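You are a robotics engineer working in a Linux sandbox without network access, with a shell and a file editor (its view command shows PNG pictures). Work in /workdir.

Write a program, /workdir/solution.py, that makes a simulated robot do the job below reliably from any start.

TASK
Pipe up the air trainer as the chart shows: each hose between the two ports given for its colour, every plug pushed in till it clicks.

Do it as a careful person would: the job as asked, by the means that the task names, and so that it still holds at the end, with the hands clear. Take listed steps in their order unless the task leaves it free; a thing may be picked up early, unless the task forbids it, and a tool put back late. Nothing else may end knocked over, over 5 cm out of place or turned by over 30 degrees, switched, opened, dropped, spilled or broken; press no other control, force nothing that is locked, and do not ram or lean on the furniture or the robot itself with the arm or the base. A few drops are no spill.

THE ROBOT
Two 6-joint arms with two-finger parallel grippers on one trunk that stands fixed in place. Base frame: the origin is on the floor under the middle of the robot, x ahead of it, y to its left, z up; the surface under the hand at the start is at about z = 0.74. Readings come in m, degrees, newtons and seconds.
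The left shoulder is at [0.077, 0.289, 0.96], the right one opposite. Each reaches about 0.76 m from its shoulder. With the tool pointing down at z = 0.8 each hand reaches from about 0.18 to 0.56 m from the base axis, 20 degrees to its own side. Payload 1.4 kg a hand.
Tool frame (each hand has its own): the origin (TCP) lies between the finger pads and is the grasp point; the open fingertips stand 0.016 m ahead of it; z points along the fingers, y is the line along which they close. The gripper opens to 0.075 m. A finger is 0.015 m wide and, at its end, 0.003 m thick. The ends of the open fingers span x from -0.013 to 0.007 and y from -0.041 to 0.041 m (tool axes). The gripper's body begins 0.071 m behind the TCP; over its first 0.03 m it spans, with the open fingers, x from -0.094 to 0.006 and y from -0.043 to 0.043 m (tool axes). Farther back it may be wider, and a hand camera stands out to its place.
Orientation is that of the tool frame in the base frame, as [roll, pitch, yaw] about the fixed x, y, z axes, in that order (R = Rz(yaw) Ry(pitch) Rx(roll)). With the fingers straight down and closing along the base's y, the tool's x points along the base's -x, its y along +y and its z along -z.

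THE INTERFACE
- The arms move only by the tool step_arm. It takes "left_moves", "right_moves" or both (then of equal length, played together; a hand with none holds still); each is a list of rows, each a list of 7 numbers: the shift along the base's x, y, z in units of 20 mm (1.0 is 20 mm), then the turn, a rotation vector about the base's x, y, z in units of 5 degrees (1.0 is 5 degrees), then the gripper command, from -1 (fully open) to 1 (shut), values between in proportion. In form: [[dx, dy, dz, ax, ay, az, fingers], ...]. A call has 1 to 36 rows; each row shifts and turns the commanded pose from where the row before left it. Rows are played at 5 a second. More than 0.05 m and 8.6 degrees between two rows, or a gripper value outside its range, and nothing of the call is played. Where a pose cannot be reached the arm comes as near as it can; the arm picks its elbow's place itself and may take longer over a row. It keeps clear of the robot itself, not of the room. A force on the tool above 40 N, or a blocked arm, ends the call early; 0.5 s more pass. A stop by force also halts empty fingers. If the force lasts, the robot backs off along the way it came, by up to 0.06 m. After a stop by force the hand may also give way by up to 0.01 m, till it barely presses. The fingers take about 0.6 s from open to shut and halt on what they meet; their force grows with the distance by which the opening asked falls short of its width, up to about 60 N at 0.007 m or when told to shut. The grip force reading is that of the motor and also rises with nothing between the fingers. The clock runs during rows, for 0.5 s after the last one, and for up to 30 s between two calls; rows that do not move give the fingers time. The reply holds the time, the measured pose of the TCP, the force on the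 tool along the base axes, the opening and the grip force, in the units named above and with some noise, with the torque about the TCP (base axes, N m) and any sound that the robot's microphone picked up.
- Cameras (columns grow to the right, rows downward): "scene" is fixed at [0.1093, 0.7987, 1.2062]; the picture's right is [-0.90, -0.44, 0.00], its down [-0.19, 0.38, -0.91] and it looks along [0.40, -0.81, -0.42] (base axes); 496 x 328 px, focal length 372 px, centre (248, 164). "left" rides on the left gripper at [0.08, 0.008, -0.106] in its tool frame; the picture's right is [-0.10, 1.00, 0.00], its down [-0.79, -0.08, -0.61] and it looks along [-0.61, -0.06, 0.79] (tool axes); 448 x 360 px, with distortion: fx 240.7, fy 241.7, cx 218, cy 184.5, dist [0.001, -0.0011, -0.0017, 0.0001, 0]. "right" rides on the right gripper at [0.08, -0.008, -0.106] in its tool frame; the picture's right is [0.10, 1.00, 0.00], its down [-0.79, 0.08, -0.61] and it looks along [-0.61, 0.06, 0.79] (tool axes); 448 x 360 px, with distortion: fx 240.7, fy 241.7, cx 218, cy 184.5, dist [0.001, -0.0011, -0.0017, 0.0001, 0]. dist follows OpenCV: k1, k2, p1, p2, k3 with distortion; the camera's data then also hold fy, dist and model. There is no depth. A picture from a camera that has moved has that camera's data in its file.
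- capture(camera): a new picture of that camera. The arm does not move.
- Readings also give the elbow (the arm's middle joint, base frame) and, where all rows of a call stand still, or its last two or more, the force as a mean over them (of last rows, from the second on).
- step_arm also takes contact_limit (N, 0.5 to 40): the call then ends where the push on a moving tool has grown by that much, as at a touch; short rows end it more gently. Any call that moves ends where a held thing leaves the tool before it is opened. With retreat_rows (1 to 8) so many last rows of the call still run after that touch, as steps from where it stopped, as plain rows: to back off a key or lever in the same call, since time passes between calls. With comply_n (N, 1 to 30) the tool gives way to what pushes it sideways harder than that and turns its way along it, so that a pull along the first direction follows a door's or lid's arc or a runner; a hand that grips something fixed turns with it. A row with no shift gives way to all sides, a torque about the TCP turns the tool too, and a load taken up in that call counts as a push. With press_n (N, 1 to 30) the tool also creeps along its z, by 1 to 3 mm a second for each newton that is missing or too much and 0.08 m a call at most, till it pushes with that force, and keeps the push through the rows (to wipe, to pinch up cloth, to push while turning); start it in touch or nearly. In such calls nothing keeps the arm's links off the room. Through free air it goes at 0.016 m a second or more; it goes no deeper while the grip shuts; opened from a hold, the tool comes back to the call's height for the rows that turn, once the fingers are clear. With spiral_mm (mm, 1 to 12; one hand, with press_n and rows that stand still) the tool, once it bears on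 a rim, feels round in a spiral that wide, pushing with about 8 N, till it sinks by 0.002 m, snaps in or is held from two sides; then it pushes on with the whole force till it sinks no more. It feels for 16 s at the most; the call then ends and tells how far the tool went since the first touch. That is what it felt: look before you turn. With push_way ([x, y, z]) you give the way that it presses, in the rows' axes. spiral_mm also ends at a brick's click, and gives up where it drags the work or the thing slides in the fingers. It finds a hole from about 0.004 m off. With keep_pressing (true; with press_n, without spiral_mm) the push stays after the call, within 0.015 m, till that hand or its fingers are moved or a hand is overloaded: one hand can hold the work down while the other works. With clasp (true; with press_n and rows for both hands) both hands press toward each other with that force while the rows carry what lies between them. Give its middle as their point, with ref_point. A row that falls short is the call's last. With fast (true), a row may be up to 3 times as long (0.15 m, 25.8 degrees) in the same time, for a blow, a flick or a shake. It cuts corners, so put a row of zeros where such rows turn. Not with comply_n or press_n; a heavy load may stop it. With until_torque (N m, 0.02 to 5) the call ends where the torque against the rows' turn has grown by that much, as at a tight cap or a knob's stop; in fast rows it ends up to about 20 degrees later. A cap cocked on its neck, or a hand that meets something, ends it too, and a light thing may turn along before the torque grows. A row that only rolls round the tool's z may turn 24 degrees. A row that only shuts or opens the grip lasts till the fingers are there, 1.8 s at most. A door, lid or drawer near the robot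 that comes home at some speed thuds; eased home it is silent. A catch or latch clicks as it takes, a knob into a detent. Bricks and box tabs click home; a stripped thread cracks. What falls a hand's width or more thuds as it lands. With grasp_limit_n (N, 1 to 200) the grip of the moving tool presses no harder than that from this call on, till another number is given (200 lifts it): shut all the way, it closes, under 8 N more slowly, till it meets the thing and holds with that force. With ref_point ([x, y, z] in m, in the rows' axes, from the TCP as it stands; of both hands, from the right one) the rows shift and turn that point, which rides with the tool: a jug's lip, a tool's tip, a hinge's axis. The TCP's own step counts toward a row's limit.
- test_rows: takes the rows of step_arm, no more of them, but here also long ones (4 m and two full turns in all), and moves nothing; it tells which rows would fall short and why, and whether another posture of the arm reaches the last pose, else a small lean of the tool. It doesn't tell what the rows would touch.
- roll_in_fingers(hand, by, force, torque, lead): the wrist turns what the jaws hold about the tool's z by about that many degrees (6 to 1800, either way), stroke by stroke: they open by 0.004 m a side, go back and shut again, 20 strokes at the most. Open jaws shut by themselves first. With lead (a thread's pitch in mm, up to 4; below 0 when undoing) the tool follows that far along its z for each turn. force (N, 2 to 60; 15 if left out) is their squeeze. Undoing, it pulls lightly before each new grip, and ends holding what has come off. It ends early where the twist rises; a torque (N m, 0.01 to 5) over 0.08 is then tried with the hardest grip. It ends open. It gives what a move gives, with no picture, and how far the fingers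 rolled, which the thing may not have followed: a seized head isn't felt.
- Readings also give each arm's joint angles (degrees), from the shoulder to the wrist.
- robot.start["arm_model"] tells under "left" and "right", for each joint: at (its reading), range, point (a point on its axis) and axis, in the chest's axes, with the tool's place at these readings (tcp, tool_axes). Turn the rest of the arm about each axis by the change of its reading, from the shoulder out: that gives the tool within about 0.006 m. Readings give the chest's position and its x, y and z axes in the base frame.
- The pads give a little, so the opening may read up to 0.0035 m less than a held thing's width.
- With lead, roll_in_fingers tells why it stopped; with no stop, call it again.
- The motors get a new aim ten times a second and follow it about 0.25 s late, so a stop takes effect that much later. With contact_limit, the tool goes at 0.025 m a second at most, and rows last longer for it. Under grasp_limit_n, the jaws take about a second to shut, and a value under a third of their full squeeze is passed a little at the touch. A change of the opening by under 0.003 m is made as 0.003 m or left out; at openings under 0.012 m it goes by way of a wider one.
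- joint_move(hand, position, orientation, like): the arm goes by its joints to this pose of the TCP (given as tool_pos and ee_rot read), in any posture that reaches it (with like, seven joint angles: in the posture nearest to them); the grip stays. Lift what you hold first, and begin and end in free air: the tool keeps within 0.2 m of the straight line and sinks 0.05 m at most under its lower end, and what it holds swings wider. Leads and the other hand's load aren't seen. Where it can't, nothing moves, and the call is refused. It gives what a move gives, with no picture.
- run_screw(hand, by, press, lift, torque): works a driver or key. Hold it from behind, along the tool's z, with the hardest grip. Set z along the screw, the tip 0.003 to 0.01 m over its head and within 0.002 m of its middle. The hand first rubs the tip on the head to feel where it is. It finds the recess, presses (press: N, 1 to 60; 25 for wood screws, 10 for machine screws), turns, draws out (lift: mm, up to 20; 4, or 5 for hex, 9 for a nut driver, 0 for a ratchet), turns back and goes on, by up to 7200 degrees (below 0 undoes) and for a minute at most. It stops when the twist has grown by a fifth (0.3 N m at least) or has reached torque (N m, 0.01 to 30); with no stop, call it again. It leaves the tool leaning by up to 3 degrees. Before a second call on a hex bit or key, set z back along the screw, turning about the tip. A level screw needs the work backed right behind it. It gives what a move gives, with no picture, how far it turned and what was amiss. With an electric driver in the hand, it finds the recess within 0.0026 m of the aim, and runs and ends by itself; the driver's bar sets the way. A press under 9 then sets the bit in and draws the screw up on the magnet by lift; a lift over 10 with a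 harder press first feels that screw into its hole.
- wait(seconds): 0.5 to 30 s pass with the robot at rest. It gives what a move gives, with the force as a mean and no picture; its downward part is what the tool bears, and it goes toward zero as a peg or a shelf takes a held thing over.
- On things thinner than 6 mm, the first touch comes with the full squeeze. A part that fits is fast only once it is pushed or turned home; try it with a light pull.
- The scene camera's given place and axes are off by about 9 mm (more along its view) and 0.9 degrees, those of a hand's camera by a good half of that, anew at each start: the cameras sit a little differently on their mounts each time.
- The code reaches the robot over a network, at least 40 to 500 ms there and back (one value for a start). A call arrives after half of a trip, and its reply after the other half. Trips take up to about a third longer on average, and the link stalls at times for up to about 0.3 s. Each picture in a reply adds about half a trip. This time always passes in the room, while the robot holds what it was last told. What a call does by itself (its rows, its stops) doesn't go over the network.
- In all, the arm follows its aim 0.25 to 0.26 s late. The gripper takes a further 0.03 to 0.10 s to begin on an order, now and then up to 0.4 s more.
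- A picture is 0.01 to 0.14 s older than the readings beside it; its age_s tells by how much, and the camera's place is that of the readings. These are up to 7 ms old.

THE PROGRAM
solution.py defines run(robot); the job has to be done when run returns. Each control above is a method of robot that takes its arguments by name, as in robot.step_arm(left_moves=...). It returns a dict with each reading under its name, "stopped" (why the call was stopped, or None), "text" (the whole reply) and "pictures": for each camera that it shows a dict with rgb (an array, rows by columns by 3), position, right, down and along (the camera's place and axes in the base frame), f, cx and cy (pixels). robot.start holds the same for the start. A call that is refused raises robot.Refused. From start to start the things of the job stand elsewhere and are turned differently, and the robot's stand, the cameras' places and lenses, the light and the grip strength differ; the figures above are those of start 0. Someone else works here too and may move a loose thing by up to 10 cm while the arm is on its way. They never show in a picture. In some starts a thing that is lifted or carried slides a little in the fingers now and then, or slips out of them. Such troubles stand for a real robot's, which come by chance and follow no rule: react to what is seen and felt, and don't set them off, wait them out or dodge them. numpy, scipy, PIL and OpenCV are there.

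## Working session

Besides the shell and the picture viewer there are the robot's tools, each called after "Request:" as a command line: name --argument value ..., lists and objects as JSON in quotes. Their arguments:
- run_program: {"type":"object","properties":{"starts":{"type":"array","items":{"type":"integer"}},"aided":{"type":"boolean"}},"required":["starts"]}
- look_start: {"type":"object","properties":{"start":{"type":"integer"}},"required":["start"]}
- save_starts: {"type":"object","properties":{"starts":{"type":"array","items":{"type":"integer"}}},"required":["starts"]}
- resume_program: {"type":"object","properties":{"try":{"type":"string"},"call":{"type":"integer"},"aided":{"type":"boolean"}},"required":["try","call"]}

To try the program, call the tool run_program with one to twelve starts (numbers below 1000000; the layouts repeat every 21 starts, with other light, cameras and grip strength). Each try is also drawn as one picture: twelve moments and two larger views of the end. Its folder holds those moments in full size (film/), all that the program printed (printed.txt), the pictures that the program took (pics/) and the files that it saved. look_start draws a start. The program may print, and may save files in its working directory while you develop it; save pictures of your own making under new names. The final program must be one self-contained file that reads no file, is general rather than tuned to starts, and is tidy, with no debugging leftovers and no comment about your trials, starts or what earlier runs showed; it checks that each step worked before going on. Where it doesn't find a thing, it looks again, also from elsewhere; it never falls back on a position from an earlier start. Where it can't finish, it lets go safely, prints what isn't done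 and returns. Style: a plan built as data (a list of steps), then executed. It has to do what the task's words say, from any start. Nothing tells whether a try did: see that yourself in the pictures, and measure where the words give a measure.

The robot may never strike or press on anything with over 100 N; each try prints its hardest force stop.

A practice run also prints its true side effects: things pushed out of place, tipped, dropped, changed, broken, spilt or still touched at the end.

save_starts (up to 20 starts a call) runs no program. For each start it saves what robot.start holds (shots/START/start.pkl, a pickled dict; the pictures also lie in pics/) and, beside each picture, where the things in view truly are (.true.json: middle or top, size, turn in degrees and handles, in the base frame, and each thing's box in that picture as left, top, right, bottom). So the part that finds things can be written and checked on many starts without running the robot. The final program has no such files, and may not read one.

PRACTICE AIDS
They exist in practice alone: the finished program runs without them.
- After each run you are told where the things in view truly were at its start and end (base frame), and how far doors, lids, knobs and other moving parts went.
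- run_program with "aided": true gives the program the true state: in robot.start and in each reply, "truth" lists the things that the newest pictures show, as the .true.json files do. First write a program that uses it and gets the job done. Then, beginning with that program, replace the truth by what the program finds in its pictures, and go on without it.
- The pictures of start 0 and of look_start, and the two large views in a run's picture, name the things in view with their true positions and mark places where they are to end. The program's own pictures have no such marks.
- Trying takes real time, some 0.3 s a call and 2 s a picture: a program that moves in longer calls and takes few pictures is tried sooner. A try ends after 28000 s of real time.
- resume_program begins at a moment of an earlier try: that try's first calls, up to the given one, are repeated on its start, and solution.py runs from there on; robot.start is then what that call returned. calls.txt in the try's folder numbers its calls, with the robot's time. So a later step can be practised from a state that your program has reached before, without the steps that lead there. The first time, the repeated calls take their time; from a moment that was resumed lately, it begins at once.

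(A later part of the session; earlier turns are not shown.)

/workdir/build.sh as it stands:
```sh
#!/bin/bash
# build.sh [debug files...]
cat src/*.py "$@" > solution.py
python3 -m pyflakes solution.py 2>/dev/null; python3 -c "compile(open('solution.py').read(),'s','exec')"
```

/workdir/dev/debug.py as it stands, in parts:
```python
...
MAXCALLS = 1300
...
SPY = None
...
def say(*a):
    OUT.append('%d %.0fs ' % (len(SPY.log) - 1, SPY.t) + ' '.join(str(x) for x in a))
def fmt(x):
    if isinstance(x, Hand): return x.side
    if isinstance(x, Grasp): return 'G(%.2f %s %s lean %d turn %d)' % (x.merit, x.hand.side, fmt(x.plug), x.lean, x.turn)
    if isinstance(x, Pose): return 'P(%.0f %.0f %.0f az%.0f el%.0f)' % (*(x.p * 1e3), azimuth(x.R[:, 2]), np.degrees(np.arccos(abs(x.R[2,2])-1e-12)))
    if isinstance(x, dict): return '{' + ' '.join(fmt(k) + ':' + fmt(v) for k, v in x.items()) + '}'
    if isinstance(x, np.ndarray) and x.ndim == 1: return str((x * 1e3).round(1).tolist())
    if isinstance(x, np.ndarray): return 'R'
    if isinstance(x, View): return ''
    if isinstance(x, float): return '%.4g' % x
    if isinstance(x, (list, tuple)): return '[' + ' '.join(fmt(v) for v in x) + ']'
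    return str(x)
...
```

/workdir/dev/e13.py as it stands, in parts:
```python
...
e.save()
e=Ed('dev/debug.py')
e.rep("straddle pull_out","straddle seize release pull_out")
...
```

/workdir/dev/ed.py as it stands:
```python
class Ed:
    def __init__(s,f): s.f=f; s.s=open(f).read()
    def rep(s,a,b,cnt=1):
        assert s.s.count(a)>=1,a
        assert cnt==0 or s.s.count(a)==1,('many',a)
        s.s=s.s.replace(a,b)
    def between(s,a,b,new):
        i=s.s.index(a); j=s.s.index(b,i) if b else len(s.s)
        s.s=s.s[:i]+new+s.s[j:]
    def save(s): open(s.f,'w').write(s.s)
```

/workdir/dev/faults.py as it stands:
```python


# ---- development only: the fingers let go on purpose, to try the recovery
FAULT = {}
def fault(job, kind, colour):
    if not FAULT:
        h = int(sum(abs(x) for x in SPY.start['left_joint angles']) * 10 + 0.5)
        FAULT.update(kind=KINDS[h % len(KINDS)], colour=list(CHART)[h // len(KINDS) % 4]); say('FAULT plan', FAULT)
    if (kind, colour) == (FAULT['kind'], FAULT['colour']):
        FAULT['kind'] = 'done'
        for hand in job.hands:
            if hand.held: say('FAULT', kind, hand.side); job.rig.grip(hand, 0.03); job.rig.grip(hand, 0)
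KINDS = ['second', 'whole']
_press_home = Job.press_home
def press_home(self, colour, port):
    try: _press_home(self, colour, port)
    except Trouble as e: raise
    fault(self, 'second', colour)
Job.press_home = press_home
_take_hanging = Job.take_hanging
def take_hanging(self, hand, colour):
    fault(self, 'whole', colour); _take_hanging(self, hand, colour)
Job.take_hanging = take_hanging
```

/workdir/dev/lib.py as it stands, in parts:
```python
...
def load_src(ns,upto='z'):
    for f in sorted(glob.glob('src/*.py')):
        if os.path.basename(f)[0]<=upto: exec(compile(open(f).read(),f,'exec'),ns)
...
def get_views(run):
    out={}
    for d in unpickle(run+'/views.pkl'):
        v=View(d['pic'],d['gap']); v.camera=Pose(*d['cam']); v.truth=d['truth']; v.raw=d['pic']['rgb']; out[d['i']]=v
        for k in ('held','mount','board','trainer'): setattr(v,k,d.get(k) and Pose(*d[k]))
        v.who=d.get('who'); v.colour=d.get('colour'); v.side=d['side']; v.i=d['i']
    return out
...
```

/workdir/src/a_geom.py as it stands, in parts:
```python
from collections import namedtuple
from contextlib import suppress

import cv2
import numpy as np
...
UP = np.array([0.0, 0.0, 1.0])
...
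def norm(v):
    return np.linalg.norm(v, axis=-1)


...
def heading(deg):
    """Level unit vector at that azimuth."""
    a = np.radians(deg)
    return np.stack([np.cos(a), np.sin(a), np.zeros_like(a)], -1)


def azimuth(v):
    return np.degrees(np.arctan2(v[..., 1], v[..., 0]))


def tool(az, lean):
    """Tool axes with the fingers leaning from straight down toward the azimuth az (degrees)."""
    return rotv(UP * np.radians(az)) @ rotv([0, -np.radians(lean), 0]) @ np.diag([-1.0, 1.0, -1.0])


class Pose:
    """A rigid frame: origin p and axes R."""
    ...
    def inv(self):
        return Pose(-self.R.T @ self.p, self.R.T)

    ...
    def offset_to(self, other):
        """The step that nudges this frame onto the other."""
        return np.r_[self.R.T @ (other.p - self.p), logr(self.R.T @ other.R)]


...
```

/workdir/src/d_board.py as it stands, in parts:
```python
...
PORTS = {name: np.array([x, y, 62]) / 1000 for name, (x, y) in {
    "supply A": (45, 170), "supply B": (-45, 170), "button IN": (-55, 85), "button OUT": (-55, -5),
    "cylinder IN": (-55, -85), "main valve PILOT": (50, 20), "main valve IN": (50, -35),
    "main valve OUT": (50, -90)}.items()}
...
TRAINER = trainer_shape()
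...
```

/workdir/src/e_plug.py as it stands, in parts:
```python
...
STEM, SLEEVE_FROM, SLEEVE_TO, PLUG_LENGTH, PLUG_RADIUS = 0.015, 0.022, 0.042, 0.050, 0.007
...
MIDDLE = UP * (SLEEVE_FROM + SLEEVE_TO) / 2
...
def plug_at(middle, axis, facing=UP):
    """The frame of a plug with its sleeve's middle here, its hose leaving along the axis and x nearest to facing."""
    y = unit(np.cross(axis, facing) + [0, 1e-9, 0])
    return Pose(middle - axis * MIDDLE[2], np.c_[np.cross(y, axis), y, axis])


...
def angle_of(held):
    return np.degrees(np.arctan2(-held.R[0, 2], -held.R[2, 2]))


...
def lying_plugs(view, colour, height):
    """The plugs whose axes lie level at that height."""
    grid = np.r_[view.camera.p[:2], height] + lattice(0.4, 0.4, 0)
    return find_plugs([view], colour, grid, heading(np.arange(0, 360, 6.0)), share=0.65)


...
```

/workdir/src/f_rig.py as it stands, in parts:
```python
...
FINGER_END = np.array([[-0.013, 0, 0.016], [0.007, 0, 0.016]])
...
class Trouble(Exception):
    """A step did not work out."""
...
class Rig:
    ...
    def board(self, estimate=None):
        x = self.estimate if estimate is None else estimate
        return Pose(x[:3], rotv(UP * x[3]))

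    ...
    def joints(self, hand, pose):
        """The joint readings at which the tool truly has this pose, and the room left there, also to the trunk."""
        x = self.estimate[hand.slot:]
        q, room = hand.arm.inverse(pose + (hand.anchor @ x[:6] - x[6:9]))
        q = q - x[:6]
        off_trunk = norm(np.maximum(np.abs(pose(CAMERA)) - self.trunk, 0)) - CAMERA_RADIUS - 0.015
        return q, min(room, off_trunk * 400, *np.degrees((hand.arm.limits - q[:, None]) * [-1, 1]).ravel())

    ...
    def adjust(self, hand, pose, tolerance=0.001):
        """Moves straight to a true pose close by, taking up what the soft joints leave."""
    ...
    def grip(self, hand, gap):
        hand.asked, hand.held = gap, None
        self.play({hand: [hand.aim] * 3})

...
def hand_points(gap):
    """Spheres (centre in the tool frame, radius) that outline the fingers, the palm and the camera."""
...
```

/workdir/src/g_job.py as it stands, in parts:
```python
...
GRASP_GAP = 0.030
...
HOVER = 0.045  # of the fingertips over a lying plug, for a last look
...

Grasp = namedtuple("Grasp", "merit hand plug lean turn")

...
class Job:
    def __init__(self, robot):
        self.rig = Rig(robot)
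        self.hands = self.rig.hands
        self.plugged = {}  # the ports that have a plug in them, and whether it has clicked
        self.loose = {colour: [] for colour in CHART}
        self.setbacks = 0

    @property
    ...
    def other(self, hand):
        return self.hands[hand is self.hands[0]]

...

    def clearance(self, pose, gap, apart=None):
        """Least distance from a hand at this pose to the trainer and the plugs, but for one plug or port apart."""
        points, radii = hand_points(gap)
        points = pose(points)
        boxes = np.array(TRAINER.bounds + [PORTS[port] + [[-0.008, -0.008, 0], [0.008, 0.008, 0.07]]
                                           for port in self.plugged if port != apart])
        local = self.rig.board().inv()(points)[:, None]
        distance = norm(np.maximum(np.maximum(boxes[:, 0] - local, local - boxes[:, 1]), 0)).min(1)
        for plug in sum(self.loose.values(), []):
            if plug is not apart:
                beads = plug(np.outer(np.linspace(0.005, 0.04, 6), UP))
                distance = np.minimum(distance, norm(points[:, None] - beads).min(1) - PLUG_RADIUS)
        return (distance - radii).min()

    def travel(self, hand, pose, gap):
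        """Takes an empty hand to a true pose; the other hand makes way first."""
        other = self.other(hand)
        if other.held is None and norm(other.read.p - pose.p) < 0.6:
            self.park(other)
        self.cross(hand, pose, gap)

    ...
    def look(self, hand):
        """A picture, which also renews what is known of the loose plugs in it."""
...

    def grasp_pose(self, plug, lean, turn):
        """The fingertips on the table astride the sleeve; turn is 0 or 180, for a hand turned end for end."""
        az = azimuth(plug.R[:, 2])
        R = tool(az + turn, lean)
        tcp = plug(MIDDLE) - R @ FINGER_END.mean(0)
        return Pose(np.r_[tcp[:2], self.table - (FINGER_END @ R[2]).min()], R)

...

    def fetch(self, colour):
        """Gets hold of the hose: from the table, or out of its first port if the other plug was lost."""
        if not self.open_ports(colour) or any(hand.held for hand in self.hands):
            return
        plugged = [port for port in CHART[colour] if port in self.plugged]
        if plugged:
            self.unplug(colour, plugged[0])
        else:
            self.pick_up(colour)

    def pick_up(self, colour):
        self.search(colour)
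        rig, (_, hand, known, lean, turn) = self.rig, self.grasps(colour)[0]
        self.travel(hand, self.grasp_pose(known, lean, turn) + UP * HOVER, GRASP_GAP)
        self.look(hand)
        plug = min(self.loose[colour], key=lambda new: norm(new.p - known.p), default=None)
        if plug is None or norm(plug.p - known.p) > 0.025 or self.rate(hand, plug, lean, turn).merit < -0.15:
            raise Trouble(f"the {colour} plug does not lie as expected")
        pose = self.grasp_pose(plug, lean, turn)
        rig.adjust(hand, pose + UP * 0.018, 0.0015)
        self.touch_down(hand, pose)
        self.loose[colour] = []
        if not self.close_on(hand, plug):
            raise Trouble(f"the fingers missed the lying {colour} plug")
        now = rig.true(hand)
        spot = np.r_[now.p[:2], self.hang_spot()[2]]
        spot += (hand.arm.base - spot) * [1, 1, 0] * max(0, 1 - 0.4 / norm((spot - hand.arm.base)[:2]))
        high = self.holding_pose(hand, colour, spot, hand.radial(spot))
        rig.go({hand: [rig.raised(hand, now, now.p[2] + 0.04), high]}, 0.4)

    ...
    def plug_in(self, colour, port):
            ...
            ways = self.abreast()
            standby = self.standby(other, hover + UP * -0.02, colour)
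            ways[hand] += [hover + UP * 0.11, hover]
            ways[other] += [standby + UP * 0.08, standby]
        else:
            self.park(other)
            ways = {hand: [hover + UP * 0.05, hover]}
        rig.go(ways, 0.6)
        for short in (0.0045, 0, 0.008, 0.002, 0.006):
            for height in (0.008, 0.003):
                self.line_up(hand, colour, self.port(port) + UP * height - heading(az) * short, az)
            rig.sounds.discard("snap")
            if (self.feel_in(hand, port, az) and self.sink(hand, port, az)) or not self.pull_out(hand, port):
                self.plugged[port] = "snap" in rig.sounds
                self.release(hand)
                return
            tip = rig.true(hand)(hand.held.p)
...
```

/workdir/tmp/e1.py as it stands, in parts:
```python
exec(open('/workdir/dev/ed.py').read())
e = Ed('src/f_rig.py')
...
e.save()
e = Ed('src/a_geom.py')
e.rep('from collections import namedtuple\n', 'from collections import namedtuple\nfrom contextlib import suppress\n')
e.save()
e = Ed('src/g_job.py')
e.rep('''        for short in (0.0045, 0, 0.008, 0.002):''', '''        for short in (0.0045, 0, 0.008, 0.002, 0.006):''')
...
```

```bash
cd /workdir && cat > tmp/e2.py <<'EOF'
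exec(open('/workdir/dev/ed.py').read())
e = Ed('src/a_geom.py')
e.rep('from contextlib import suppress\n', 'from contextlib import suppress\nfrom itertools import product\n')
e.save()
e = Ed('src/g_job.py')
e.rep('"merit hand plug lean turn"', '"merit hand plug pose"')
e.rep('''        self.setbacks = 0
''', '''        self.tried = []  # where lying plugs have been reached for
        self.setbacks = 0
''')
e.between('    def clearance(', '    def travel(', '''    def clearance(self, pose, gap, apart=None):
        """Least distance from a hand at this pose to the trainer and the plugs in it, but for one port apart."""
        points, radii = hand_points(gap)
        boxes = np.array(TRAINER.bounds + [PORTS[port] + [[-0.008, -0.008, 0], [0.008, 0.008, 0.07]]
                                           for port in self.plugged if port != apart])
        local = self.rig.board().inv()(pose(points))[:, None]
        return (norm(np.maximum(np.maximum(boxes[:, 0] - local, local - boxes[:, 1]), 0)).min(1) - radii).min()

    def elbow_room(self, pose, plug):
        """Least distance from a hand astride this lying plug to the other ones."""
        beads = [other(UP * z) for other in sum(self.loose.values(), []) if other is not plug
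                 for z in np.linspace(0.015, 0.04, 6)]
        return norm(pose(hand_points(GRASP_GAP)[0])[:, None] - beads).min() - PLUG_RADIUS if beads else np.inf

''')
e.between('    def grasp_pose(', '    def fetch(', '''    def grasp_pose(self, plug, lean, turn, aside):
        """The fingertips on the table astride the sleeve, so far off its middle; turn is 0, or 180 for end for end."""
        R = tool(azimuth(plug.R[:, 2]) + turn, lean)
        tcp = plug(MIDDLE + [0, aside, 0]) - R @ FINGER_END.mean(0)
        return Pose(np.r_[tcp[:2], self.table - (FINGER_END @ R[2]).min()], R)

    def grasps(self, colour):
        """The ways to take a lying plug of that colour, best first; at a pinch a finger pushes another plug aside."""
        grasps = []
        for plug, hand, lean, turn, aside in product(self.loose[colour], self.hands, range(-20, 31, 10), (0, 180),
                                                     (0, 0.003, -0.003, 0.006, -0.006)):
            pose = self.grasp_pose(plug, lean, turn, aside)
            room = min(self.rig.joints(hand, pose + UP * z)[1] for z in (0, HOVER))
            free = self.clearance(pose, GRASP_GAP) if room > 2 else 0
            if free > 0.001:
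                merit = min(1, (room - 2) / 12, (min(free, self.elbow_room(pose, plug)) - 0.001) / 0.012)
                tries = sum(norm(plug.p - spot) < 0.01 for spot in self.tried)
                grasps.append(Grasp(merit - lean / 100 - turn / 200 - abs(aside) * 40 - tries / 2, hand, plug, pose))
        return sorted(grasps, key=lambda grasp: -grasp.merit)

''')
e.between('''        rig, (_, hand, known, lean, turn)''', '''        rig.adjust(hand, pose + UP * 0.018''', '''        rig, (_, hand, plug, pose) = self.rig, self.grasps(colour)[0]
        self.travel(hand, pose + UP * HOVER, GRASP_GAP)
        self.look(hand)
        near = [grasp for grasp in self.grasps(colour) if grasp.hand is hand
                and norm(grasp.pose.p - pose.p) < 0.03 and norm(pose.offset_to(grasp.pose)[3:]) < 0.45]
        self.tried.append((near[0].plug if near else plug).p)
        if not near:
            raise Trouble(f"the {colour} plug does not lie as expected")
        plug, pose = near[0].plug, near[0].pose
''')
e.rep('(0.0045, 0, 0.008, 0.002, 0.006)', '(0.0045, -0.001, 0.009, -0.006, 0.003)')
e.save()
e = Ed('dev/debug.py')
e.rep("'G(%.2f %s %s lean %d turn %d)' % (x.merit, x.hand.side, fmt(x.plug), x.lean, x.turn)", "'G(%.2f %s %s %s)' % (x.merit, x.hand.side, fmt(x.plug), fmt(x.pose))")
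e.save()
EOF
python3 tmp/e2.py; cat > tmp/t1.py <<'EOF'
exec(open('/workdir/dev/lib.py').read()); load_src(globals())
import types
V=get_views('runs/029_start6376')
s=pickle.load(open('runs/029_start6376/log.pkl','rb'))[0][2]
job=Job(types.SimpleNamespace(start=s)); v=V[435]; job.rig.estimate[:3]=v.board.p
job.loose['green']=lying_plugs(v,'green',v.board.p[2]+.007)[:2]
t=time.time(); G=job.grasps('green'); print(time.time()-t,len(G))
for g in G[:8]:
    h=g.pose.inv()*g.plug
    print(round(g.merit,2),g.hand.side,(g.plug(MIDDLE)*1e3).round(),round(angle_of(h)),(h(MIDDLE)*1e3).round(1),round(job.elbow_room(g.pose,g.plug)*1e3,1))
print()
job.loose['green']=[plug_at(np.array([.45,y,.747]),heading(-5)) for y in (.26,.316)]
for g in job.grasps('green')[:4]:
    h=g.pose.inv()*g.plug
    print(round(g.merit,2),g.hand.side,(g.plug(MIDDLE)*1e3).round(),round(angle_of(h)),(h(MIDDLE)*1e3).round(1),round(job.elbow_room(g.pose,g.plug)*1e3,1))
EOF
python3 tmp/t1.py
```

```text
0.08920478820800781 35
-0.41 left [541. 348. 748.] 90 [-3. -6.  9.] -1.1
-0.46 left [541. 348. 748.] 90 [-3.  0.  9.] -4.5
-0.5 left [541. 348. 748.] 90 [-3. -3.  9.] -3.6
-0.52 left [541. 348. 748.] 100 [-3.9 -6.  10.8] -1.2
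-0.55 left [545. 327. 748.] 100 [-3.9 -0.  10.8] -4.3
-0.57 left [541. 348. 748.] 90 [-3.  3.  9.] -4.5
-0.58 left [545. 327. 748.] 100 [-3.9  6.  10.8] -1.9
-0.58 left [541. 348. 748.] 100 [-3.9 -0.  10.8] -4.8

1.1 left [450. 316. 747.] 80 [-2.2  0.  11.5] 28.4
1.0 left [450. 316. 747.] 90 [-3.   0.   9.7] 28.4
0.98 left [450. 316. 747.] 80 [-2.2 -3.  11.5] 31.4
0.9 left [450. 316. 747.] 100 [-3.8  0.  11.5] 29.2
```

```bash
cd /workdir && sed -i 's/abs(aside) \* 40/abs(aside) * 20/' src/g_job.py && python3 - <<'EOF'
import pickle
s=pickle.load(open('/workdir/runs/029_start6376/log.pkl','rb'))[0][2]
print(s['left_joint angles'], int(sum(abs(x) for x in s['left_joint angles']) * 10 + 0.5), s['right_tool_pos'])
for n in (108,220):
  for r in ('027','029'):
    s=pickle.load(open('/workdir/runs/%s_start%d/log.pkl'%(r,n),'rb'))[0][2]; print(n,s['left_joint angles'],s['right_tool_pos'])
EOF
ls -la runs/029_start6376 | head -20
```

```text
[28.9, 12.5, 0.0, 82.6, 84.4, 89.6, 28.4] 3264 [0.3145, -0.1161, 0.9814]
108 [-28.4, 5.2, 0.0, 90.3, 84.2, 90.5, -28.0] [0.2436, -0.4789, 0.9798]
108 [-28.4, 5.2, 0.0, 90.3, 84.2, 90.5, -28.0] [0.2436, -0.4789, 0.9798]
220 [29.3, 13.0, 0.0, 83.3, 83.2, 89.6, 28.8] [0.3163, -0.1123, 0.9812]
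220 [29.3, 13.0, 0.0, 83.3, 83.2, 89.6, 28.8] [0.3163, -0.1123, 0.9812]
total 90912
drwxr-xr-x  4 agent agent     4096 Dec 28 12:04 .
drwxr-xr-x 66 agent agent     4096 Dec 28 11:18 ..
-rw-r--r--  1 agent agent    10575 Jan  1  1970 calls.txt
drwxr-xr-x  2 agent agent     4096 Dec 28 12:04 film
-rw-r--r--  1 agent agent  1353764 Jan  1  1970 film.png
-rw-r--r--  1 agent agent  3368993 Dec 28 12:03 log.pkl
drwxr-xr-x  2 agent agent    20480 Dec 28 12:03 pics
-rw-r--r--  1 agent agent      306 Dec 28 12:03 printed.txt
-rw-r--r--  1 agent agent    76635 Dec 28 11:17 solution.py
-rw-r--r--  1 agent agent    48536 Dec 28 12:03 trace.txt
-rw-r--r--  1 agent agent 88181699 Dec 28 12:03 views.pkl
```

Request:
save_starts --starts '[3001,3002,3003,3004,3005,3006,3007,3008,3009,3010,3011]'

```text
shots/3001: start.pkl, pics/000_scene.true.json, pics/000_right.true.json, pics/000_left.true.json
shots/3002: start.pkl, pics/000_scene.true.json, pics/000_right.true.json, pics/000_left.true.json
shots/3003: start.pkl, pics/000_scene.true.json, pics/000_right.true.json, pics/000_left.true.json
shots/3004: start.pkl, pics/000_scene.true.json, pics/000_right.true.json, pics/000_left.true.json
shots/3005: start.pkl, pics/000_scene.true.json, pics/000_right.true.json, pics/000_left.true.json
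shots/3006: start.pkl, pics/000_scene.true.json, pics/000_right.true.json, pics/000_left.true.json
shots/3007: start.pkl, pics/000_scene.true.json, pics/000_right.true.json, pics/000_left.true.json
shots/3008: start.pkl, pics/000_scene.true.json, pics/000_right.true.json, pics/000_left.true.json
shots/3009: start.pkl, pics/000_scene.true.json, pics/000_right.true.json, pics/000_left.true.json
shots/3010: start.pkl, pics/000_scene.true.json, pics/000_right.true.json, pics/000_left.true.json
shots/3011: start.pkl, pics/000_scene.true.json, pics/000_right.true.json, pics/000_left.true.json
```

```bash
cd /workdir && cat > dev/mkfaults.py <<'EOF'
import pickle,sys
plan={}
for a in sys.argv[1:]:
    n,k,c=a.split(':'); s=pickle.load(open('/workdir/shots/%s/start.pkl'%n,'rb'))
    plan[str(s['right_tool_pos'])+str(s['left_joint angles'])]=(k,c)
assert len(plan)==len(sys.argv)-1
open('/workdir/dev/faults.py','w').write('''

# ---- development only: the fingers let go on purpose, to try the recovery
FAULTS = %r
DONE = []
def fault(job, kind, colour, hands):
    s = SPY.start
    if not DONE and FAULTS.get(str(s['right_tool_pos']) + str(s['left_joint angles'])) == (kind, colour):
        DONE.append(1)
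        for hand in hands:
            if hand.held:
                say('FAULT', kind, colour, hand.side); held = hand.held; job.rig.grip(hand, 0.03); job.rig.grip(hand, 0); hand.held = held
_press_home = Job.press_home
def press_home(self, colour, port):
    _press_home(self, colour, port)
    fault(self, 'second', colour, self.hands)
Job.press_home = press_home
_take_hanging = Job.take_hanging
def take_hanging(self, hand, colour):
    fault(self, 'whole', colour, self.hands); _take_hanging(self, hand, colour)
Job.take_hanging = take_hanging
_line_up = Job.line_up
def line_up(self, hand, colour, tip, az):
    if self.other(hand).held: fault(self, 'first', colour, [hand]); fault(self, 'standby', colour, [self.other(hand)])
    else: fault(self, 'hover', colour, [hand])
    _line_up(self, hand, colour, tip, az)
Job.line_up = line_up
MAXFAILS = 14; MAXCALLS = 1500
''' % plan)
EOF
python3 dev/mkfaults.py 3001:whole:red 3002:whole:blue 3003:whole:green 3004:second:red 3005:second:blue 3006:second:green 3007:first:yellow 3008:first:green 3009:standby:blue 3010:hover:yellow 3011:hover:green && ./build.sh dev/debug.py dev/faults.py
```

```text
(no output)
```

Request:
run_program --starts '[6376,3001,3002,3003,3004,3005,3006,3007,3008,3009,3010,3011]' --aided true

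```text
start 6376: the program ran to its end; ended at 898 s after 589 calls; force stops 0; side effects: none; picture: runs/031_start6376/film.png
truly, at the start (base frame, m): blue hose middle [0.515, 0.431, 0.743]; blue hose plug middle [0.407, 0.476, 0.747], turned -98.0 degrees; blue hose plug middle [0.4, 0.42, 0.747], turned -99.0 degrees; green hose middle [0.605, 0.376, 0.744]; green hose plug middle [0.515, 0.39, 0.747], turned -80.0 degrees; green hose plug middle [0.526, 0.334, 0.747], turned -80.0 degrees; red hose middle [0.635, -0.234, 0.743]; red hose plug middle [0.544, -0.252, 0.747], turned -61.0 degrees; red hose plug middle [0.572, -0.301, 0.747], turned -61.0 degrees; yellow hose middle [0.528, -0.26, 0.743]; yellow hose plug middle [0.438, -0.241, 0.747], turned -84.0 degrees; yellow hose plug middle [0.444, -0.297, 0.747], turned -85.0 degrees; trainer push button middle [0.475, 0.09, 0.799], slid to -0.0 (shut 0.0, open 0.004)
truly, at the end (base frame, m): blue hose middle [0.599, 0.124, 0.817]; blue hose plug middle [0.58, 0.015, 0.812], turned -126.0 degrees; blue hose plug middle [0.575, 0.22, 0.813], turned 5.0 degrees; green hose middle [0.49, 0.185, 0.832]; green hose plug middle [0.475, 0.135, 0.812], turned -135.0 degrees; green hose plug middle [0.484, 0.22, 0.813], turned -36.0 degrees; red hose middle [0.533, 0.059, 0.824]; red hose plug middle [0.475, 0.045, 0.812], turned -133.0 degrees; red hose plug middle [0.58, 0.07, 0.812], turned -53.0 degrees; yellow hose middle [0.535, -0.032, 0.827]; yellow hose plug middle [0.58, -0.04, 0.814], turned -123.0 degrees; yellow hose plug middle [0.475, -0.035, 0.812], turned -36.0 degrees; trainer push button middle [0.475, 0.09, 0.799], slid to -0.0 (shut 0.0, open 0.004)
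truly, parts that move: trainer push button slides from 0 (shut) to 4 (open) mm: -0 at the start, -0 to -0 on the way, -0 at the end
589 898s real 3114 MB 160

start 3001: the program ran to its end; ended at 1336 s after 941 calls; force stops 1, the hardest at 40 N; side effects: air red hose b is still touched; picture: runs/031_start3001/film.png
truly, at the start (base frame, m): blue hose middle [0.469, 0.398, 0.743]; blue hose plug middle [0.353, 0.389, 0.747], turned -72.0 degrees; blue hose plug middle [0.37, 0.336, 0.747], turned -72.0 degrees; green hose middle [0.546, 0.379, 0.745]; green hose plug middle [0.46, 0.404, 0.747], turned -88.0 degrees; green hose plug middle [0.463, 0.348, 0.747], turned -87.0 degrees; red hose middle [0.451, -0.199, 0.759]; red hose plug middle [0.399, -0.123, 0.747], turned -115.0 degrees; red hose plug middle [0.376, -0.174, 0.747], turned -114.0 degrees; yellow hose middle [0.508, -0.249, 0.743]; yellow hose plug middle [0.418, -0.229, 0.747], turned -86.0 degrees; yellow hose plug middle [0.422, -0.285, 0.747], turned -86.0 degrees; trainer push button middle [0.475, 0.09, 0.799], slid to -0.0 (shut 0.0, open 0.004)
truly, at the end (base frame, m): blue hose middle [0.637, 0.12, 0.844]; blue hose plug middle [0.575, 0.22, 0.812], turned -86.0 degrees; blue hose plug middle [0.58, 0.015, 0.812], turned -134.0 degrees; green hose middle [0.519, 0.171, 0.871]; green hose plug middle [0.485, 0.22, 0.812], turned -138.0 degrees; green hose plug middle [0.475, 0.135, 0.812], turned -138.0 degrees; red hose middle [0.394, 0.008, 1.041]; red hose plug middle [0.404, 0.009, 0.938], turned -56.0 degrees; red hose plug middle [0.426, 0.016, 1.15], turned 95.0 degrees; yellow hose middle [0.544, -0.011, 0.882]; yellow hose plug middle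 [0.475, -0.035, 0.812], turned -20.0 degrees; yellow hose plug middle [0.58, -0.04, 0.812], turned -30.0 degrees; trainer push button middle [0.475, 0.09, 0.799], slid to -0.0 (shut 0.0, open 0.004)
truly, parts that move: trainer push button slides from 0 (shut) to 4 (open) mm: -0 at the start, -0 to -0 on the way, -0 at the end
the hanging red plug is not to be seen
the red plug did not go into button OUT
the hanging red plug is not to be seen
the hanging red plug is not to be seen
the hanging red plug is not to be seen
the hanging red plug is not to be seen
an arm was stopped on its way
the green plug does not lie as expected
the hanging red plug is not to be seen
the hanging red plug is not to be seen
the hanging red plug is not to be seen
the hanging red plug is not to be seen
the hanging red plug is not to be seen
941 1336s real 4587 MB 168

start 3002: the program ran to its end; ended at 1016 s after 725 calls; force stops 0; side effects: none; picture: runs/031_start3002/film.png
truly, at the start (base frame, m): blue hose middle [0.47, 0.369, 0.743]; blue hose plug middle [0.36, 0.408, 0.747], turned -96.0 degrees; blue hose plug middle [0.354, 0.352, 0.747], turned -96.0 degrees; green hose middle [0.425, 0.285, 0.743]; green hose plug middle [0.337, 0.301, 0.747], turned -82.0 degrees; green hose plug middle [0.345, 0.246, 0.747], turned -82.0 degrees; red hose middle [0.487, -0.258, 0.743]; red hose plug middle [0.393, -0.262, 0.747], turned -65.0 degrees; red hose plug middle [0.417, -0.313, 0.747], turned -65.0 degrees; yellow hose middle [0.512, -0.368, 0.743]; yellow hose plug middle [0.42, -0.371, 0.747], turned -71.0 degrees; yellow hose plug middle [0.438, -0.424, 0.747], turned -71.0 degrees; trainer push button middle [0.475, 0.04, 0.799], slid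 to -0.0 (shut 0.0, open 0.004)
truly, at the end (base frame, m): blue hose middle [0.626, 0.079, 0.829]; blue hose plug middle [0.575, 0.17, 0.812], turned -6.0 degrees; blue hose plug middle [0.58, -0.035, 0.813], turned -44.0 degrees; green hose middle [0.514, 0.124, 0.88]; green hose plug middle [0.485, 0.17, 0.812], turned -114.0 degrees; green hose plug middle [0.475, 0.085, 0.812], turned 175.0 degrees; red hose middle [0.552, -0.021, 0.834]; red hose plug middle [0.58, 0.02, 0.812], turned -47.0 degrees; red hose plug middle [0.475, -0.005, 0.813], turned -51.0 degrees; yellow hose middle [0.541, -0.065, 0.846]; yellow hose plug middle [0.58, -0.09, 0.812], turned -163.0 degrees; yellow hose plug middle [0.475, -0.085, 0.812], turned -20.0 degrees; trainer push button middle [0.475, 0.04, 0.799], slid to -0.0 (shut 0.0, open 0.004)
truly, parts that move: trainer push button slides from 0 (shut) to 4 (open) mm: -0 at the start, -0 to -0 on the way, -0 at the end
the hanging blue plug is not to be seen
725 1016s real 3627 MB 158

start 3003: the program ran to its end; ended at 936 s after 605 calls; force stops 0; side effects: none; picture: runs/031_start3003/film.png
truly, at the start (base frame, m): blue hose middle [0.475, 0.349, 0.743]; blue hose plug middle [0.367, 0.392, 0.747], turned -98.0 degrees; blue hose plug middle [0.359, 0.337, 0.747], turned -98.0 degrees; green hose middle [0.51, 0.26, 0.743]; green hose plug middle [0.429, 0.292, 0.747], turned -97.0 degrees; green hose plug middle [0.422, 0.237, 0.747], turned -97.0 degrees; red hose middle [0.536, -0.309, 0.743]; red hose plug middle [0.447, -0.287, 0.747], turned -86.0 degrees; red hose plug middle [0.45, -0.342, 0.747], turned -86.0 degrees; yellow hose middle [0.502, -0.436, 0.743]; yellow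 hose plug middle [0.411, -0.42, 0.747], turned -82.0 degrees; yellow hose plug middle [0.418, -0.475, 0.747], turned -83.0 degrees; trainer push button middle [0.475, 0.04, 0.799], slid to -0.0 (shut 0.0, open 0.004)
truly, at the end (base frame, m): blue hose middle [0.599, 0.073, 0.817]; blue hose plug middle [0.58, -0.035, 0.812], turned -125.0 degrees; blue hose plug middle [0.575, 0.17, 0.812], turned 4.0 degrees; green hose middle [0.496, 0.122, 0.891]; green hose plug middle [0.475, 0.085, 0.812], turned 0.0 degrees; green hose plug middle [0.484, 0.17, 0.812], turned -128.0 degrees; red hose middle [0.533, 0.009, 0.825]; red hose plug middle [0.475, -0.005, 0.812], turned -138.0 degrees; red hose plug middle [0.58, 0.02, 0.812], turned -48.0 degrees; yellow hose middle [0.535, -0.073, 0.832]; yellow hose plug middle [0.58, -0.09, 0.812], turned -139.0 degrees; yellow hose plug middle [0.475, -0.085, 0.812], turned -37.0 degrees; trainer push button middle [0.475, 0.04, 0.799], slid to -0.0 (shut 0.0, open 0.004)
truly, parts that move: trainer push button slides from 0 (shut) to 4 (open) mm: -0 at the start, -0 to -0 on the way, -0 at the end
the hanging green plug is not to be seen
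605 936s real 3139 MB 158

start 3004: the program ran to its end; ended at 1202 s after 849 calls; force stops 0; side effects: none; picture: runs/031_start3004/film.png
truly, at the start (base frame, m): blue hose middle [0.575, 0.553, 0.743]; blue hose plug middle [0.46, 0.574, 0.747], turned -87.0 degrees; blue hose plug middle [0.463, 0.519, 0.747], turned -87.0 degrees; green hose middle [0.461, 0.38, 0.743]; green hose plug middle [0.374, 0.36, 0.747], turned -58.0 degrees; green hose plug middle [0.403, 0.312, 0.747], turned -58.0 degrees; red hose middle [0.496, -0.159, 0.743]; red hose plug middle [0.403, -0.171, 0.747], turned -60.0 degrees; red hose plug middle [0.431, -0.219, 0.747], turned -60.0 degrees; yellow hose middle [0.612, -0.301, 0.743]; yellow hose plug middle [0.52, -0.307, 0.747], turned -69.0 degrees; yellow hose plug middle [0.54, -0.359, 0.747], turned -69.0 degrees; trainer push button middle [0.475, 0.14, 0.799], slid to -0.0 (shut 0.0, open 0.004)
truly, at the end (base frame, m): blue hose middle [0.605, 0.172, 0.819]; blue hose plug middle [0.58, 0.065, 0.812], turned -130.0 degrees; blue hose plug middle [0.575, 0.27, 0.812], turned 7.0 degrees; green hose middle [0.484, 0.234, 0.829]; green hose plug middle [0.475, 0.185, 0.812], turned -127.0 degrees; green hose plug middle [0.485, 0.27, 0.812], turned -40.0 degrees; red hose middle [0.546, 0.068, 0.839]; red hose plug middle [0.58, 0.12, 0.812], turned -104.0 degrees; red hose plug middle [0.475, 0.095, 0.812], turned 174.0 degrees; yellow hose middle [0.538, 0.036, 0.847]; yellow hose plug middle [0.58, 0.01, 0.812], turned -140.0 degrees; yellow hose plug middle [0.475, 0.015, 0.812], turned -34.0 degrees; trainer push button middle [0.475, 0.14, 0.799], slid to -0.0 (shut 0.0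, open 0.004)
truly, parts that move: trainer push button slides from 0 (shut) to 4 (open) mm: -0 at the start, -0 to -0 on the way, -0 at the end
the red plug is not in the fingers
849 1202s real 4327 MB 164

start 3005: the program ran to its end; ended at 489 s after 342 calls; force stops 13, the hardest at 46 N; side effects: air blue hose a is still touched; air blue hose is still touched; air red hose is still touched; picture: runs/031_start3005/film.png
truly, at the start (base frame, m): blue hose middle [0.551, 0.393, 0.743]; blue hose plug middle [0.439, 0.425, 0.747], turned -92.0 degrees; blue hose plug middle [0.437, 0.369, 0.747], turned -92.0 degrees; green hose middle [0.413, 0.279, 0.743]; green hose plug middle [0.33, 0.313, 0.747], turned -94.0 degrees; green hose plug middle [0.326, 0.257, 0.747], turned -94.0 degrees; red hose middle [0.577, -0.249, 0.743]; red hose plug middle [0.481, -0.24, 0.747], turned -65.0 degrees; red hose plug middle [0.505, -0.291, 0.747], turned -65.0 degrees; yellow hose middle [0.405, -0.375, 0.743]; yellow hose plug middle [0.315, -0.394, 0.747], turned -61.0 degrees; yellow hose plug middle [0.342, -0.443, 0.747], turned -61.0 degrees; trainer push button middle [0.475, 0.04, 0.799], slid to -0.0 (shut 0.0, open 0.004)
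truly, at the end (base frame, m): blue hose middle [0.533, 0.111, 0.85]; blue hose plug middle [0.513, 0.0, 0.898], turned -96.0 degrees; blue hose plug middle [0.572, 0.236, 0.75], turned -56.0 degrees; green hose middle [0.413, 0.279, 0.743]; green hose plug middle [0.33, 0.313, 0.747], turned -94.0 degrees; green hose plug middle [0.326, 0.257, 0.747], turned -94.0 degrees; red hose middle [0.523, -0.011, 0.874]; red hose plug middle [0.579, 0.02, 0.814], turned -57.0 degrees; red hose plug middle [0.475, -0.005, 0.812], turned -49.0 degrees; yellow hose middle [0.405, -0.375, 0.743]; yellow hose plug middle [0.315, -0.394, 0.747], turned -61.0 degrees; yellow hose plug middle [0.342, -0.443, 0.747], turned -61.0 degrees; trainer push button middle [0.475, 0.04, 0.799], slid to -0.0 (shut 0.0, open 0.004); piping chart middle [0.832, -0.067, 0.873], turned -81.0 degrees
truly, parts that move: trainer push button slides from 0 (shut) to 4 (open) mm: -0 at the start, -0 to -0 on the way, -0 at the end
the blue plug is not in the fingers
an arm was stopped on its way
an arm was stopped on its way
an arm was stopped on its way
an arm was stopped on its way
an arm was stopped on its way
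an arm was stopped on its way
an arm was stopped on its way
an arm was stopped on its way
an arm was stopped on its way
an arm was stopped on its way
an arm was stopped on its way
an arm was stopped on its way
342 488s real 1936 MB 149

start 3006: the program ran to its end; ended at 1076 s after 773 calls; force stops 2, the hardest at 42 N; side effects: none; picture: runs/031_start3006/film.png
truly, at the start (base frame, m): blue hose middle [0.587, 0.305, 0.743]; blue hose plug middle [0.491, 0.371, 0.747], turned -111.0 degrees; blue hose plug middle [0.471, 0.319, 0.747], turned -111.0 degrees; green hose middle [0.596, 0.206, 0.743]; green hose plug middle [0.539, 0.264, 0.747], turned -128.0 degrees; green hose plug middle [0.504, 0.22, 0.747], turned -128.0 degrees; red hose middle [0.505, -0.313, 0.743]; red hose plug middle [0.417, -0.287, 0.747], turned -89.0 degrees; red hose plug middle [0.418, -0.343, 0.747], turned -89.0 degrees; yellow hose middle [0.606, -0.412, 0.743]; yellow hose plug middle [0.517, -0.435, 0.747], turned -58.0 degrees; yellow hose plug middle [0.547, -0.483, 0.747], turned -58.0 degrees
truly, at the end (base frame, m): blue hose middle [0.6, 0.02, 0.822]; blue hose plug middle [0.58, -0.085, 0.812], turned -119.0 degrees; blue hose plug middle [0.575, 0.12, 0.812], turned -39.0 degrees; green hose middle [0.481, 0.096, 0.824]; green hose plug middle [0.475, 0.035, 0.812], turned -61.0 degrees; green hose plug middle [0.485, 0.12, 0.813], turned 50.0 degrees; red hose middle [0.554, -0.069, 0.833]; red hose plug middle [0.58, -0.03, 0.812], turned -52.0 degrees; red hose plug middle [0.475, -0.055, 0.812], turned -39.0 degrees; yellow hose middle [0.532, -0.134, 0.823]; yellow hose plug middle [0.58, -0.14, 0.812], turned -103.0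 degrees; yellow hose plug middle [0.475, -0.135, 0.812], turned -36.0 degrees; trainer push button middle [0.475, -0.01, 0.799], slid to -0.0 (shut 0.0, open 0.004)
truly, parts that move: trainer push button slides from 0 (shut) to 4 (open) mm: -0 at the start, -0 to -0 on the way, -0 at the end
the green plug is not in the fingers
773 1076s real 3829 MB 162

start 3007: the program ran to its end; ended at 1000 s after 646 calls; force stops 0; side effects: none; picture: runs/031_start3007/film.png
truly, at the start (base frame, m): blue hose middle [0.433, 0.413, 0.743]; blue hose plug middle [0.321, 0.448, 0.747], turned -94.0 degrees; blue hose plug middle [0.318, 0.392, 0.747], turned -94.0 degrees; green hose middle [0.407, 0.23, 0.743]; green hose plug middle [0.334, 0.217, 0.747], turned -82.0 degrees; green hose plug middle [0.342, 0.162, 0.747], turned -82.0 degrees; red hose middle [0.572, -0.264, 0.743]; red hose plug middle [0.478, -0.263, 0.747], turned -75.0 degrees; red hose plug middle [0.499, -0.315, 0.747], turned -73.0 degrees; yellow hose middle [0.462, -0.353, 0.743]; yellow hose plug middle [0.405, -0.282, 0.747], turned -124.0 degrees; yellow hose plug middle [0.373, -0.328, 0.747], turned -124.0 degrees; trainer push button middle [0.475, 0.04, 0.799], slid to -0.0 (shut 0.0, open 0.004)
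truly, at the end (base frame, m): blue hose middle [0.605, 0.075, 0.83]; blue hose plug middle [0.58, -0.035, 0.812], turned -123.0 degrees; blue hose plug middle [0.575, 0.17, 0.813], turned 5.0 degrees; green hose middle [0.525, 0.133, 0.855]; green hose plug middle [0.485, 0.17, 0.812], turned -114.0 degrees; green hose plug middle [0.475, 0.085, 0.812], turned -146.0 degrees; red hose middle [0.551, -0.019, 0.83]; red hose plug middle [0.58, 0.02, 0.812], turned -47.0 degrees; red hose plug middle [0.475, -0.005, 0.812], turned -44.0 degrees; yellow hose middle [0.543, -0.064, 0.887]; yellow hose plug middle [0.475, -0.085, 0.812], turned -18.0 degrees; yellow hose plug middle [0.58, -0.09, 0.812], turned -30.0 degrees; trainer push button middle [0.475, 0.04, 0.799], slid to -0.0 (shut 0.0, open 0.004)
truly, parts that move: trainer push button slides from 0 (shut) to 4 (open) mm: -0 at the start, -0 to -0 on the way, -0 at the end
the yellow plug is not in the fingers
646 1000s real 3351 MB 160

start 3008: the program ran to its end; ended at 955 s after 622 calls; force stops 0; side effects: none; picture: runs/031_start3008/film.png
truly, at the start (base frame, m): blue hose middle [0.636, 0.47, 0.743]; blue hose plug middle [0.52, 0.458, 0.747], turned -70.0 degrees; blue hose plug middle [0.539, 0.405, 0.747], turned -70.0 degrees; green hose middle [0.49, 0.253, 0.743]; green hose plug middle [0.415, 0.286, 0.747], turned -105.0 degrees; green hose plug middle [0.398, 0.24, 0.747], turned -106.0 degrees; red hose middle [0.608, -0.286, 0.743]; red hose plug middle [0.524, -0.251, 0.747], turned -95.0 degrees; red hose plug middle [0.519, -0.306, 0.747], turned -95.0 degrees; yellow hose middle [0.462, -0.312, 0.743]; yellow hose plug middle [0.394, -0.246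, 0.747], turned -111.0 degrees; yellow hose plug middle [0.374, -0.298, 0.747], turned -111.0 degrees; trainer push button middle [0.475, 0.04, 0.799], slid to -0.0 (shut 0.0, open 0.004)
truly, at the end (base frame, m): blue hose middle [0.579, 0.074, 0.819]; blue hose plug middle [0.58, -0.035, 0.812], turned -112.0 degrees; blue hose plug middle [0.575, 0.17, 0.812], turned -39.0 degrees; green hose middle [0.328, -0.056, 0.746]; green hose plug middle [0.365, -0.047, 0.747], turned -160.0 degrees; green hose plug middle [0.378, -0.028, 0.747], turned 21.0 degrees; red hose middle [0.552, -0.008, 0.829]; red hose plug middle [0.58, 0.02, 0.812], turned -52.0 degrees; yellow hose middle [0.544, -0.064, 0.883]; yellow hose plug middle [0.475, -0.085, 0.812], turned -27.0 degrees; yellow hose plug middle [0.58, -0.09, 0.812], turned -31.0 degrees; trainer push button middle [0.475, 0.04, 0.799], slid to -0.0 (shut 0.0, open 0.004)
truly, parts that move: trainer push button slides from 0 (shut) to 4 (open) mm: -0 at the start, -0 to -0 on the way, -0 at the end
the green plug is not in the fingers
the hanging green plug is not to be seen
the hanging green plug is not to be seen
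the hanging green plug is not to be seen
the hanging green plug is not to be seen
the hanging green plug is not to be seen
the fingers met something above the table
the hanging plug cannot be reached
an arm was stopped on its way
an arm was stopped on its way
the hanging plug cannot be reached
an arm was stopped on its way
not done: the green hose is not clicked into button IN
not done: the green hose is not clicked into supply B
622 955s real 2993 MB 158

start 3009: the program ran to its end; ended at 1079 s after 764 calls; force stops 8, the hardest at 49 N; side effects: none; picture: runs/031_start3009/film.png
truly, at the start (base frame, m): blue hose middle [0.62, 0.416, 0.743]; blue hose plug middle [0.521, 0.479, 0.747], turned -108.0 degrees; blue hose plug middle [0.503, 0.426, 0.747], turned -109.0 degrees; green hose middle [0.438, 0.251, 0.743]; green hose plug middle [0.358, 0.278, 0.747], turned -98.0 degrees; green hose plug middle [0.349, 0.223, 0.747], turned -99.0 degrees; red hose middle [0.626, -0.288, 0.743]; red hose plug middle [0.541, -0.254, 0.747], turned -94.0 degrees; red hose plug middle [0.537, -0.31, 0.747], turned -94.0 degrees; yellow hose middle [0.505, -0.388, 0.743]; yellow hose plug middle [0.429, -0.336, 0.747], turned -107.0 degrees; yellow hose plug middle [0.413, -0.389, 0.747], turned -107.0 degrees; trainer push button middle [0.475, 0.04, 0.799], slid to -0.0 (shut 0.0, open 0.004)
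truly, at the end (base frame, m): blue hose middle [0.542, 0.052, 0.859]; blue hose plug middle [0.58, -0.035, 0.812], turned -51.0 degrees; blue hose plug middle [0.575, 0.17, 0.812], turned -97.0 degrees; green hose middle [0.526, 0.127, 0.853]; green hose plug middle [0.485, 0.17, 0.812], turned -131.0 degrees; green hose plug middle [0.475, 0.085, 0.812], turned -167.0 degrees; red hose middle [0.541, -0.002, 0.852]; red hose plug middle [0.475, -0.005, 0.812], turned -22.0 degrees; yellow hose middle [0.542, -0.081, 0.831]; yellow hose plug middle [0.58, -0.09, 0.813], turned -118.0 degrees; yellow hose plug middle [0.475, -0.085, 0.812], turned -37.0 degrees; trainer push button middle [0.475, 0.04, 0.799], slid to -0.0 (shut 0.0, open 0.004)
truly, parts that move: trainer push button slides from 0 (shut) to 4 (open) mm: -0 at the start, -0 to -0 on the way, -0 at the end
the blue plug is not held ready
an arm was stopped on its way
an arm was stopped on its way
an arm was stopped on its way
an arm was stopped on its way
an arm was stopped on its way
an arm was stopped on its way
an arm was stopped on its way
an arm was stopped on its way
764 1079s real 4020 MB 161

start 3010: the program ran to its end; ended at 1033 s after 689 calls; force stops 1, the hardest at 40 N; side effects: none; picture: runs/031_start3010/film.png
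truly, at the start (base frame, m): blue hose middle [0.498, 0.568, 0.743]; blue hose plug middle [0.39, 0.524, 0.747], turned -54.0 degrees; blue hose plug middle [0.423, 0.479, 0.747], turned -54.0 degrees; green hose middle [0.416, 0.344, 0.743]; green hose plug middle [0.342, 0.368, 0.747], turned -106.0 degrees; green hose plug middle [0.327, 0.314, 0.747], turned -106.0 degrees; red hose middle [0.461, -0.157, 0.743]; red hose plug middle [0.377, -0.114, 0.747], turned -92.0 degrees; red hose plug middle [0.375, -0.17, 0.747], turned -92.0 degrees; yellow hose middle [0.525, -0.338, 0.743]; yellow hose plug middle [0.453, -0.28, 0.747], turned -112.0 degrees; yellow hose plug middle [0.433, -0.332, 0.747], turned -112.0 degrees; trainer push button middle [0.475, 0.14, 0.799], slid to -0.0 (shut 0.0, open 0.004)
truly, at the end (base frame, m): blue hose middle [0.593, 0.176, 0.818]; blue hose plug middle [0.575, 0.27, 0.812], turned -11.0 degrees; green hose middle [0.48, 0.232, 0.831]; green hose plug middle [0.475, 0.185, 0.812], turned -120.0 degrees; green hose plug middle [0.484, 0.27, 0.812], turned -39.0 degrees; red hose middle [0.526, 0.132, 0.849]; red hose plug middle [0.475, 0.095, 0.812], turned -48.0 degrees; red hose plug middle [0.58, 0.12, 0.812], turned -100.0 degrees; yellow hose middle [0.531, 0.028, 0.821]; yellow hose plug middle [0.58, 0.01, 0.812], turned -77.0 degrees; yellow hose plug middle [0.475, 0.015, 0.812], turned 51.0 degrees; trainer push button middle [0.475, 0.14, 0.799], slid to -0.0 (shut 0.0, open 0.004)
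truly, parts that move: trainer push button slides from 0 (shut) to 4 (open) mm: -0 at the start, -0 to -0 on the way, -0 at the end
the yellow plug is not in the fingers
689 1033s real 3544 MB 160

start 3011: the program ran to its end; ended at 1126 s after 744 calls; force stops 1, the hardest at 40 N; side effects: air green hose b is still touched; air green hose is still touched; picture: runs/031_start3011/film.png
truly, at the start (base frame, m): blue hose middle [0.505, 0.441, 0.743]; blue hose plug middle [0.405, 0.501, 0.747], turned -107.0 degrees; blue hose plug middle [0.389, 0.447, 0.747], turned -107.0 degrees; green hose middle [0.433, 0.303, 0.743]; green hose plug middle [0.354, 0.283, 0.747], turned -69.0 degrees; green hose plug middle [0.374, 0.231, 0.747], turned -70.0 degrees; red hose middle [0.58, -0.269, 0.743]; red hose plug middle [0.506, -0.214, 0.747], turned -109.0 degrees; red hose plug middle [0.488, -0.268, 0.747], turned -109.0 degrees; yellow hose middle [0.416, -0.231, 0.743]; yellow hose plug middle [0.326, -0.212, 0.747], turned -85.0 degrees; yellow hose plug middle [0.331, -0.268, 0.747], turned -85.0 degrees; trainer push button middle [0.475, 0.09, 0.799], slid to -0.0 (shut 0.0, open 0.004)
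truly, at the end (base frame, m): blue hose middle [0.608, 0.122, 0.829]; blue hose plug middle [0.58, 0.015, 0.812], turned -119.0 degrees; blue hose plug middle [0.575, 0.22, 0.812], turned -5.0 degrees; green hose middle [0.378, 0.034, 1.028]; green hose plug middle [0.392, 0.039, 0.887], turned -26.0 degrees; green hose plug middle [0.422, 0.011, 1.124], turned -78.0 degrees; red hose middle [0.553, 0.042, 0.827]; red hose plug middle [0.58, 0.07, 0.812], turned -55.0 degrees; red hose plug middle [0.475, 0.045, 0.812], turned -29.0 degrees; yellow hose middle [0.534, -0.033, 0.829]; yellow hose plug middle [0.58, -0.04, 0.812], turned -122.0 degrees; yellow hose plug middle [0.475, -0.035, 0.812], turned -38.0 degrees; trainer push button middle [0.475, 0.09, 0.799], slid to -0.0 (shut 0.0, open 0.004); piping chart middle [0.796, -0.03, 0.873], turned -102.0 degrees
truly, parts that move: trainer push button slides from 0 (shut) to 4 (open) mm: -0 at the start, -0 to -0 on the way, -0 at the end
the green plug is not in the fingers
the fingers missed the hanging green plug
the fingers missed the hanging green plug
an arm was stopped on its way
an arm was stopped on its way
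an arm was stopped on its way
an arm was stopped on its way
an arm was stopped on its way
an arm was stopped on its way
an arm was stopped on its way
an arm was stopped on its way
an arm was stopped on its way
an arm was stopped on its way
744 1126s real 3723 MB 164
```

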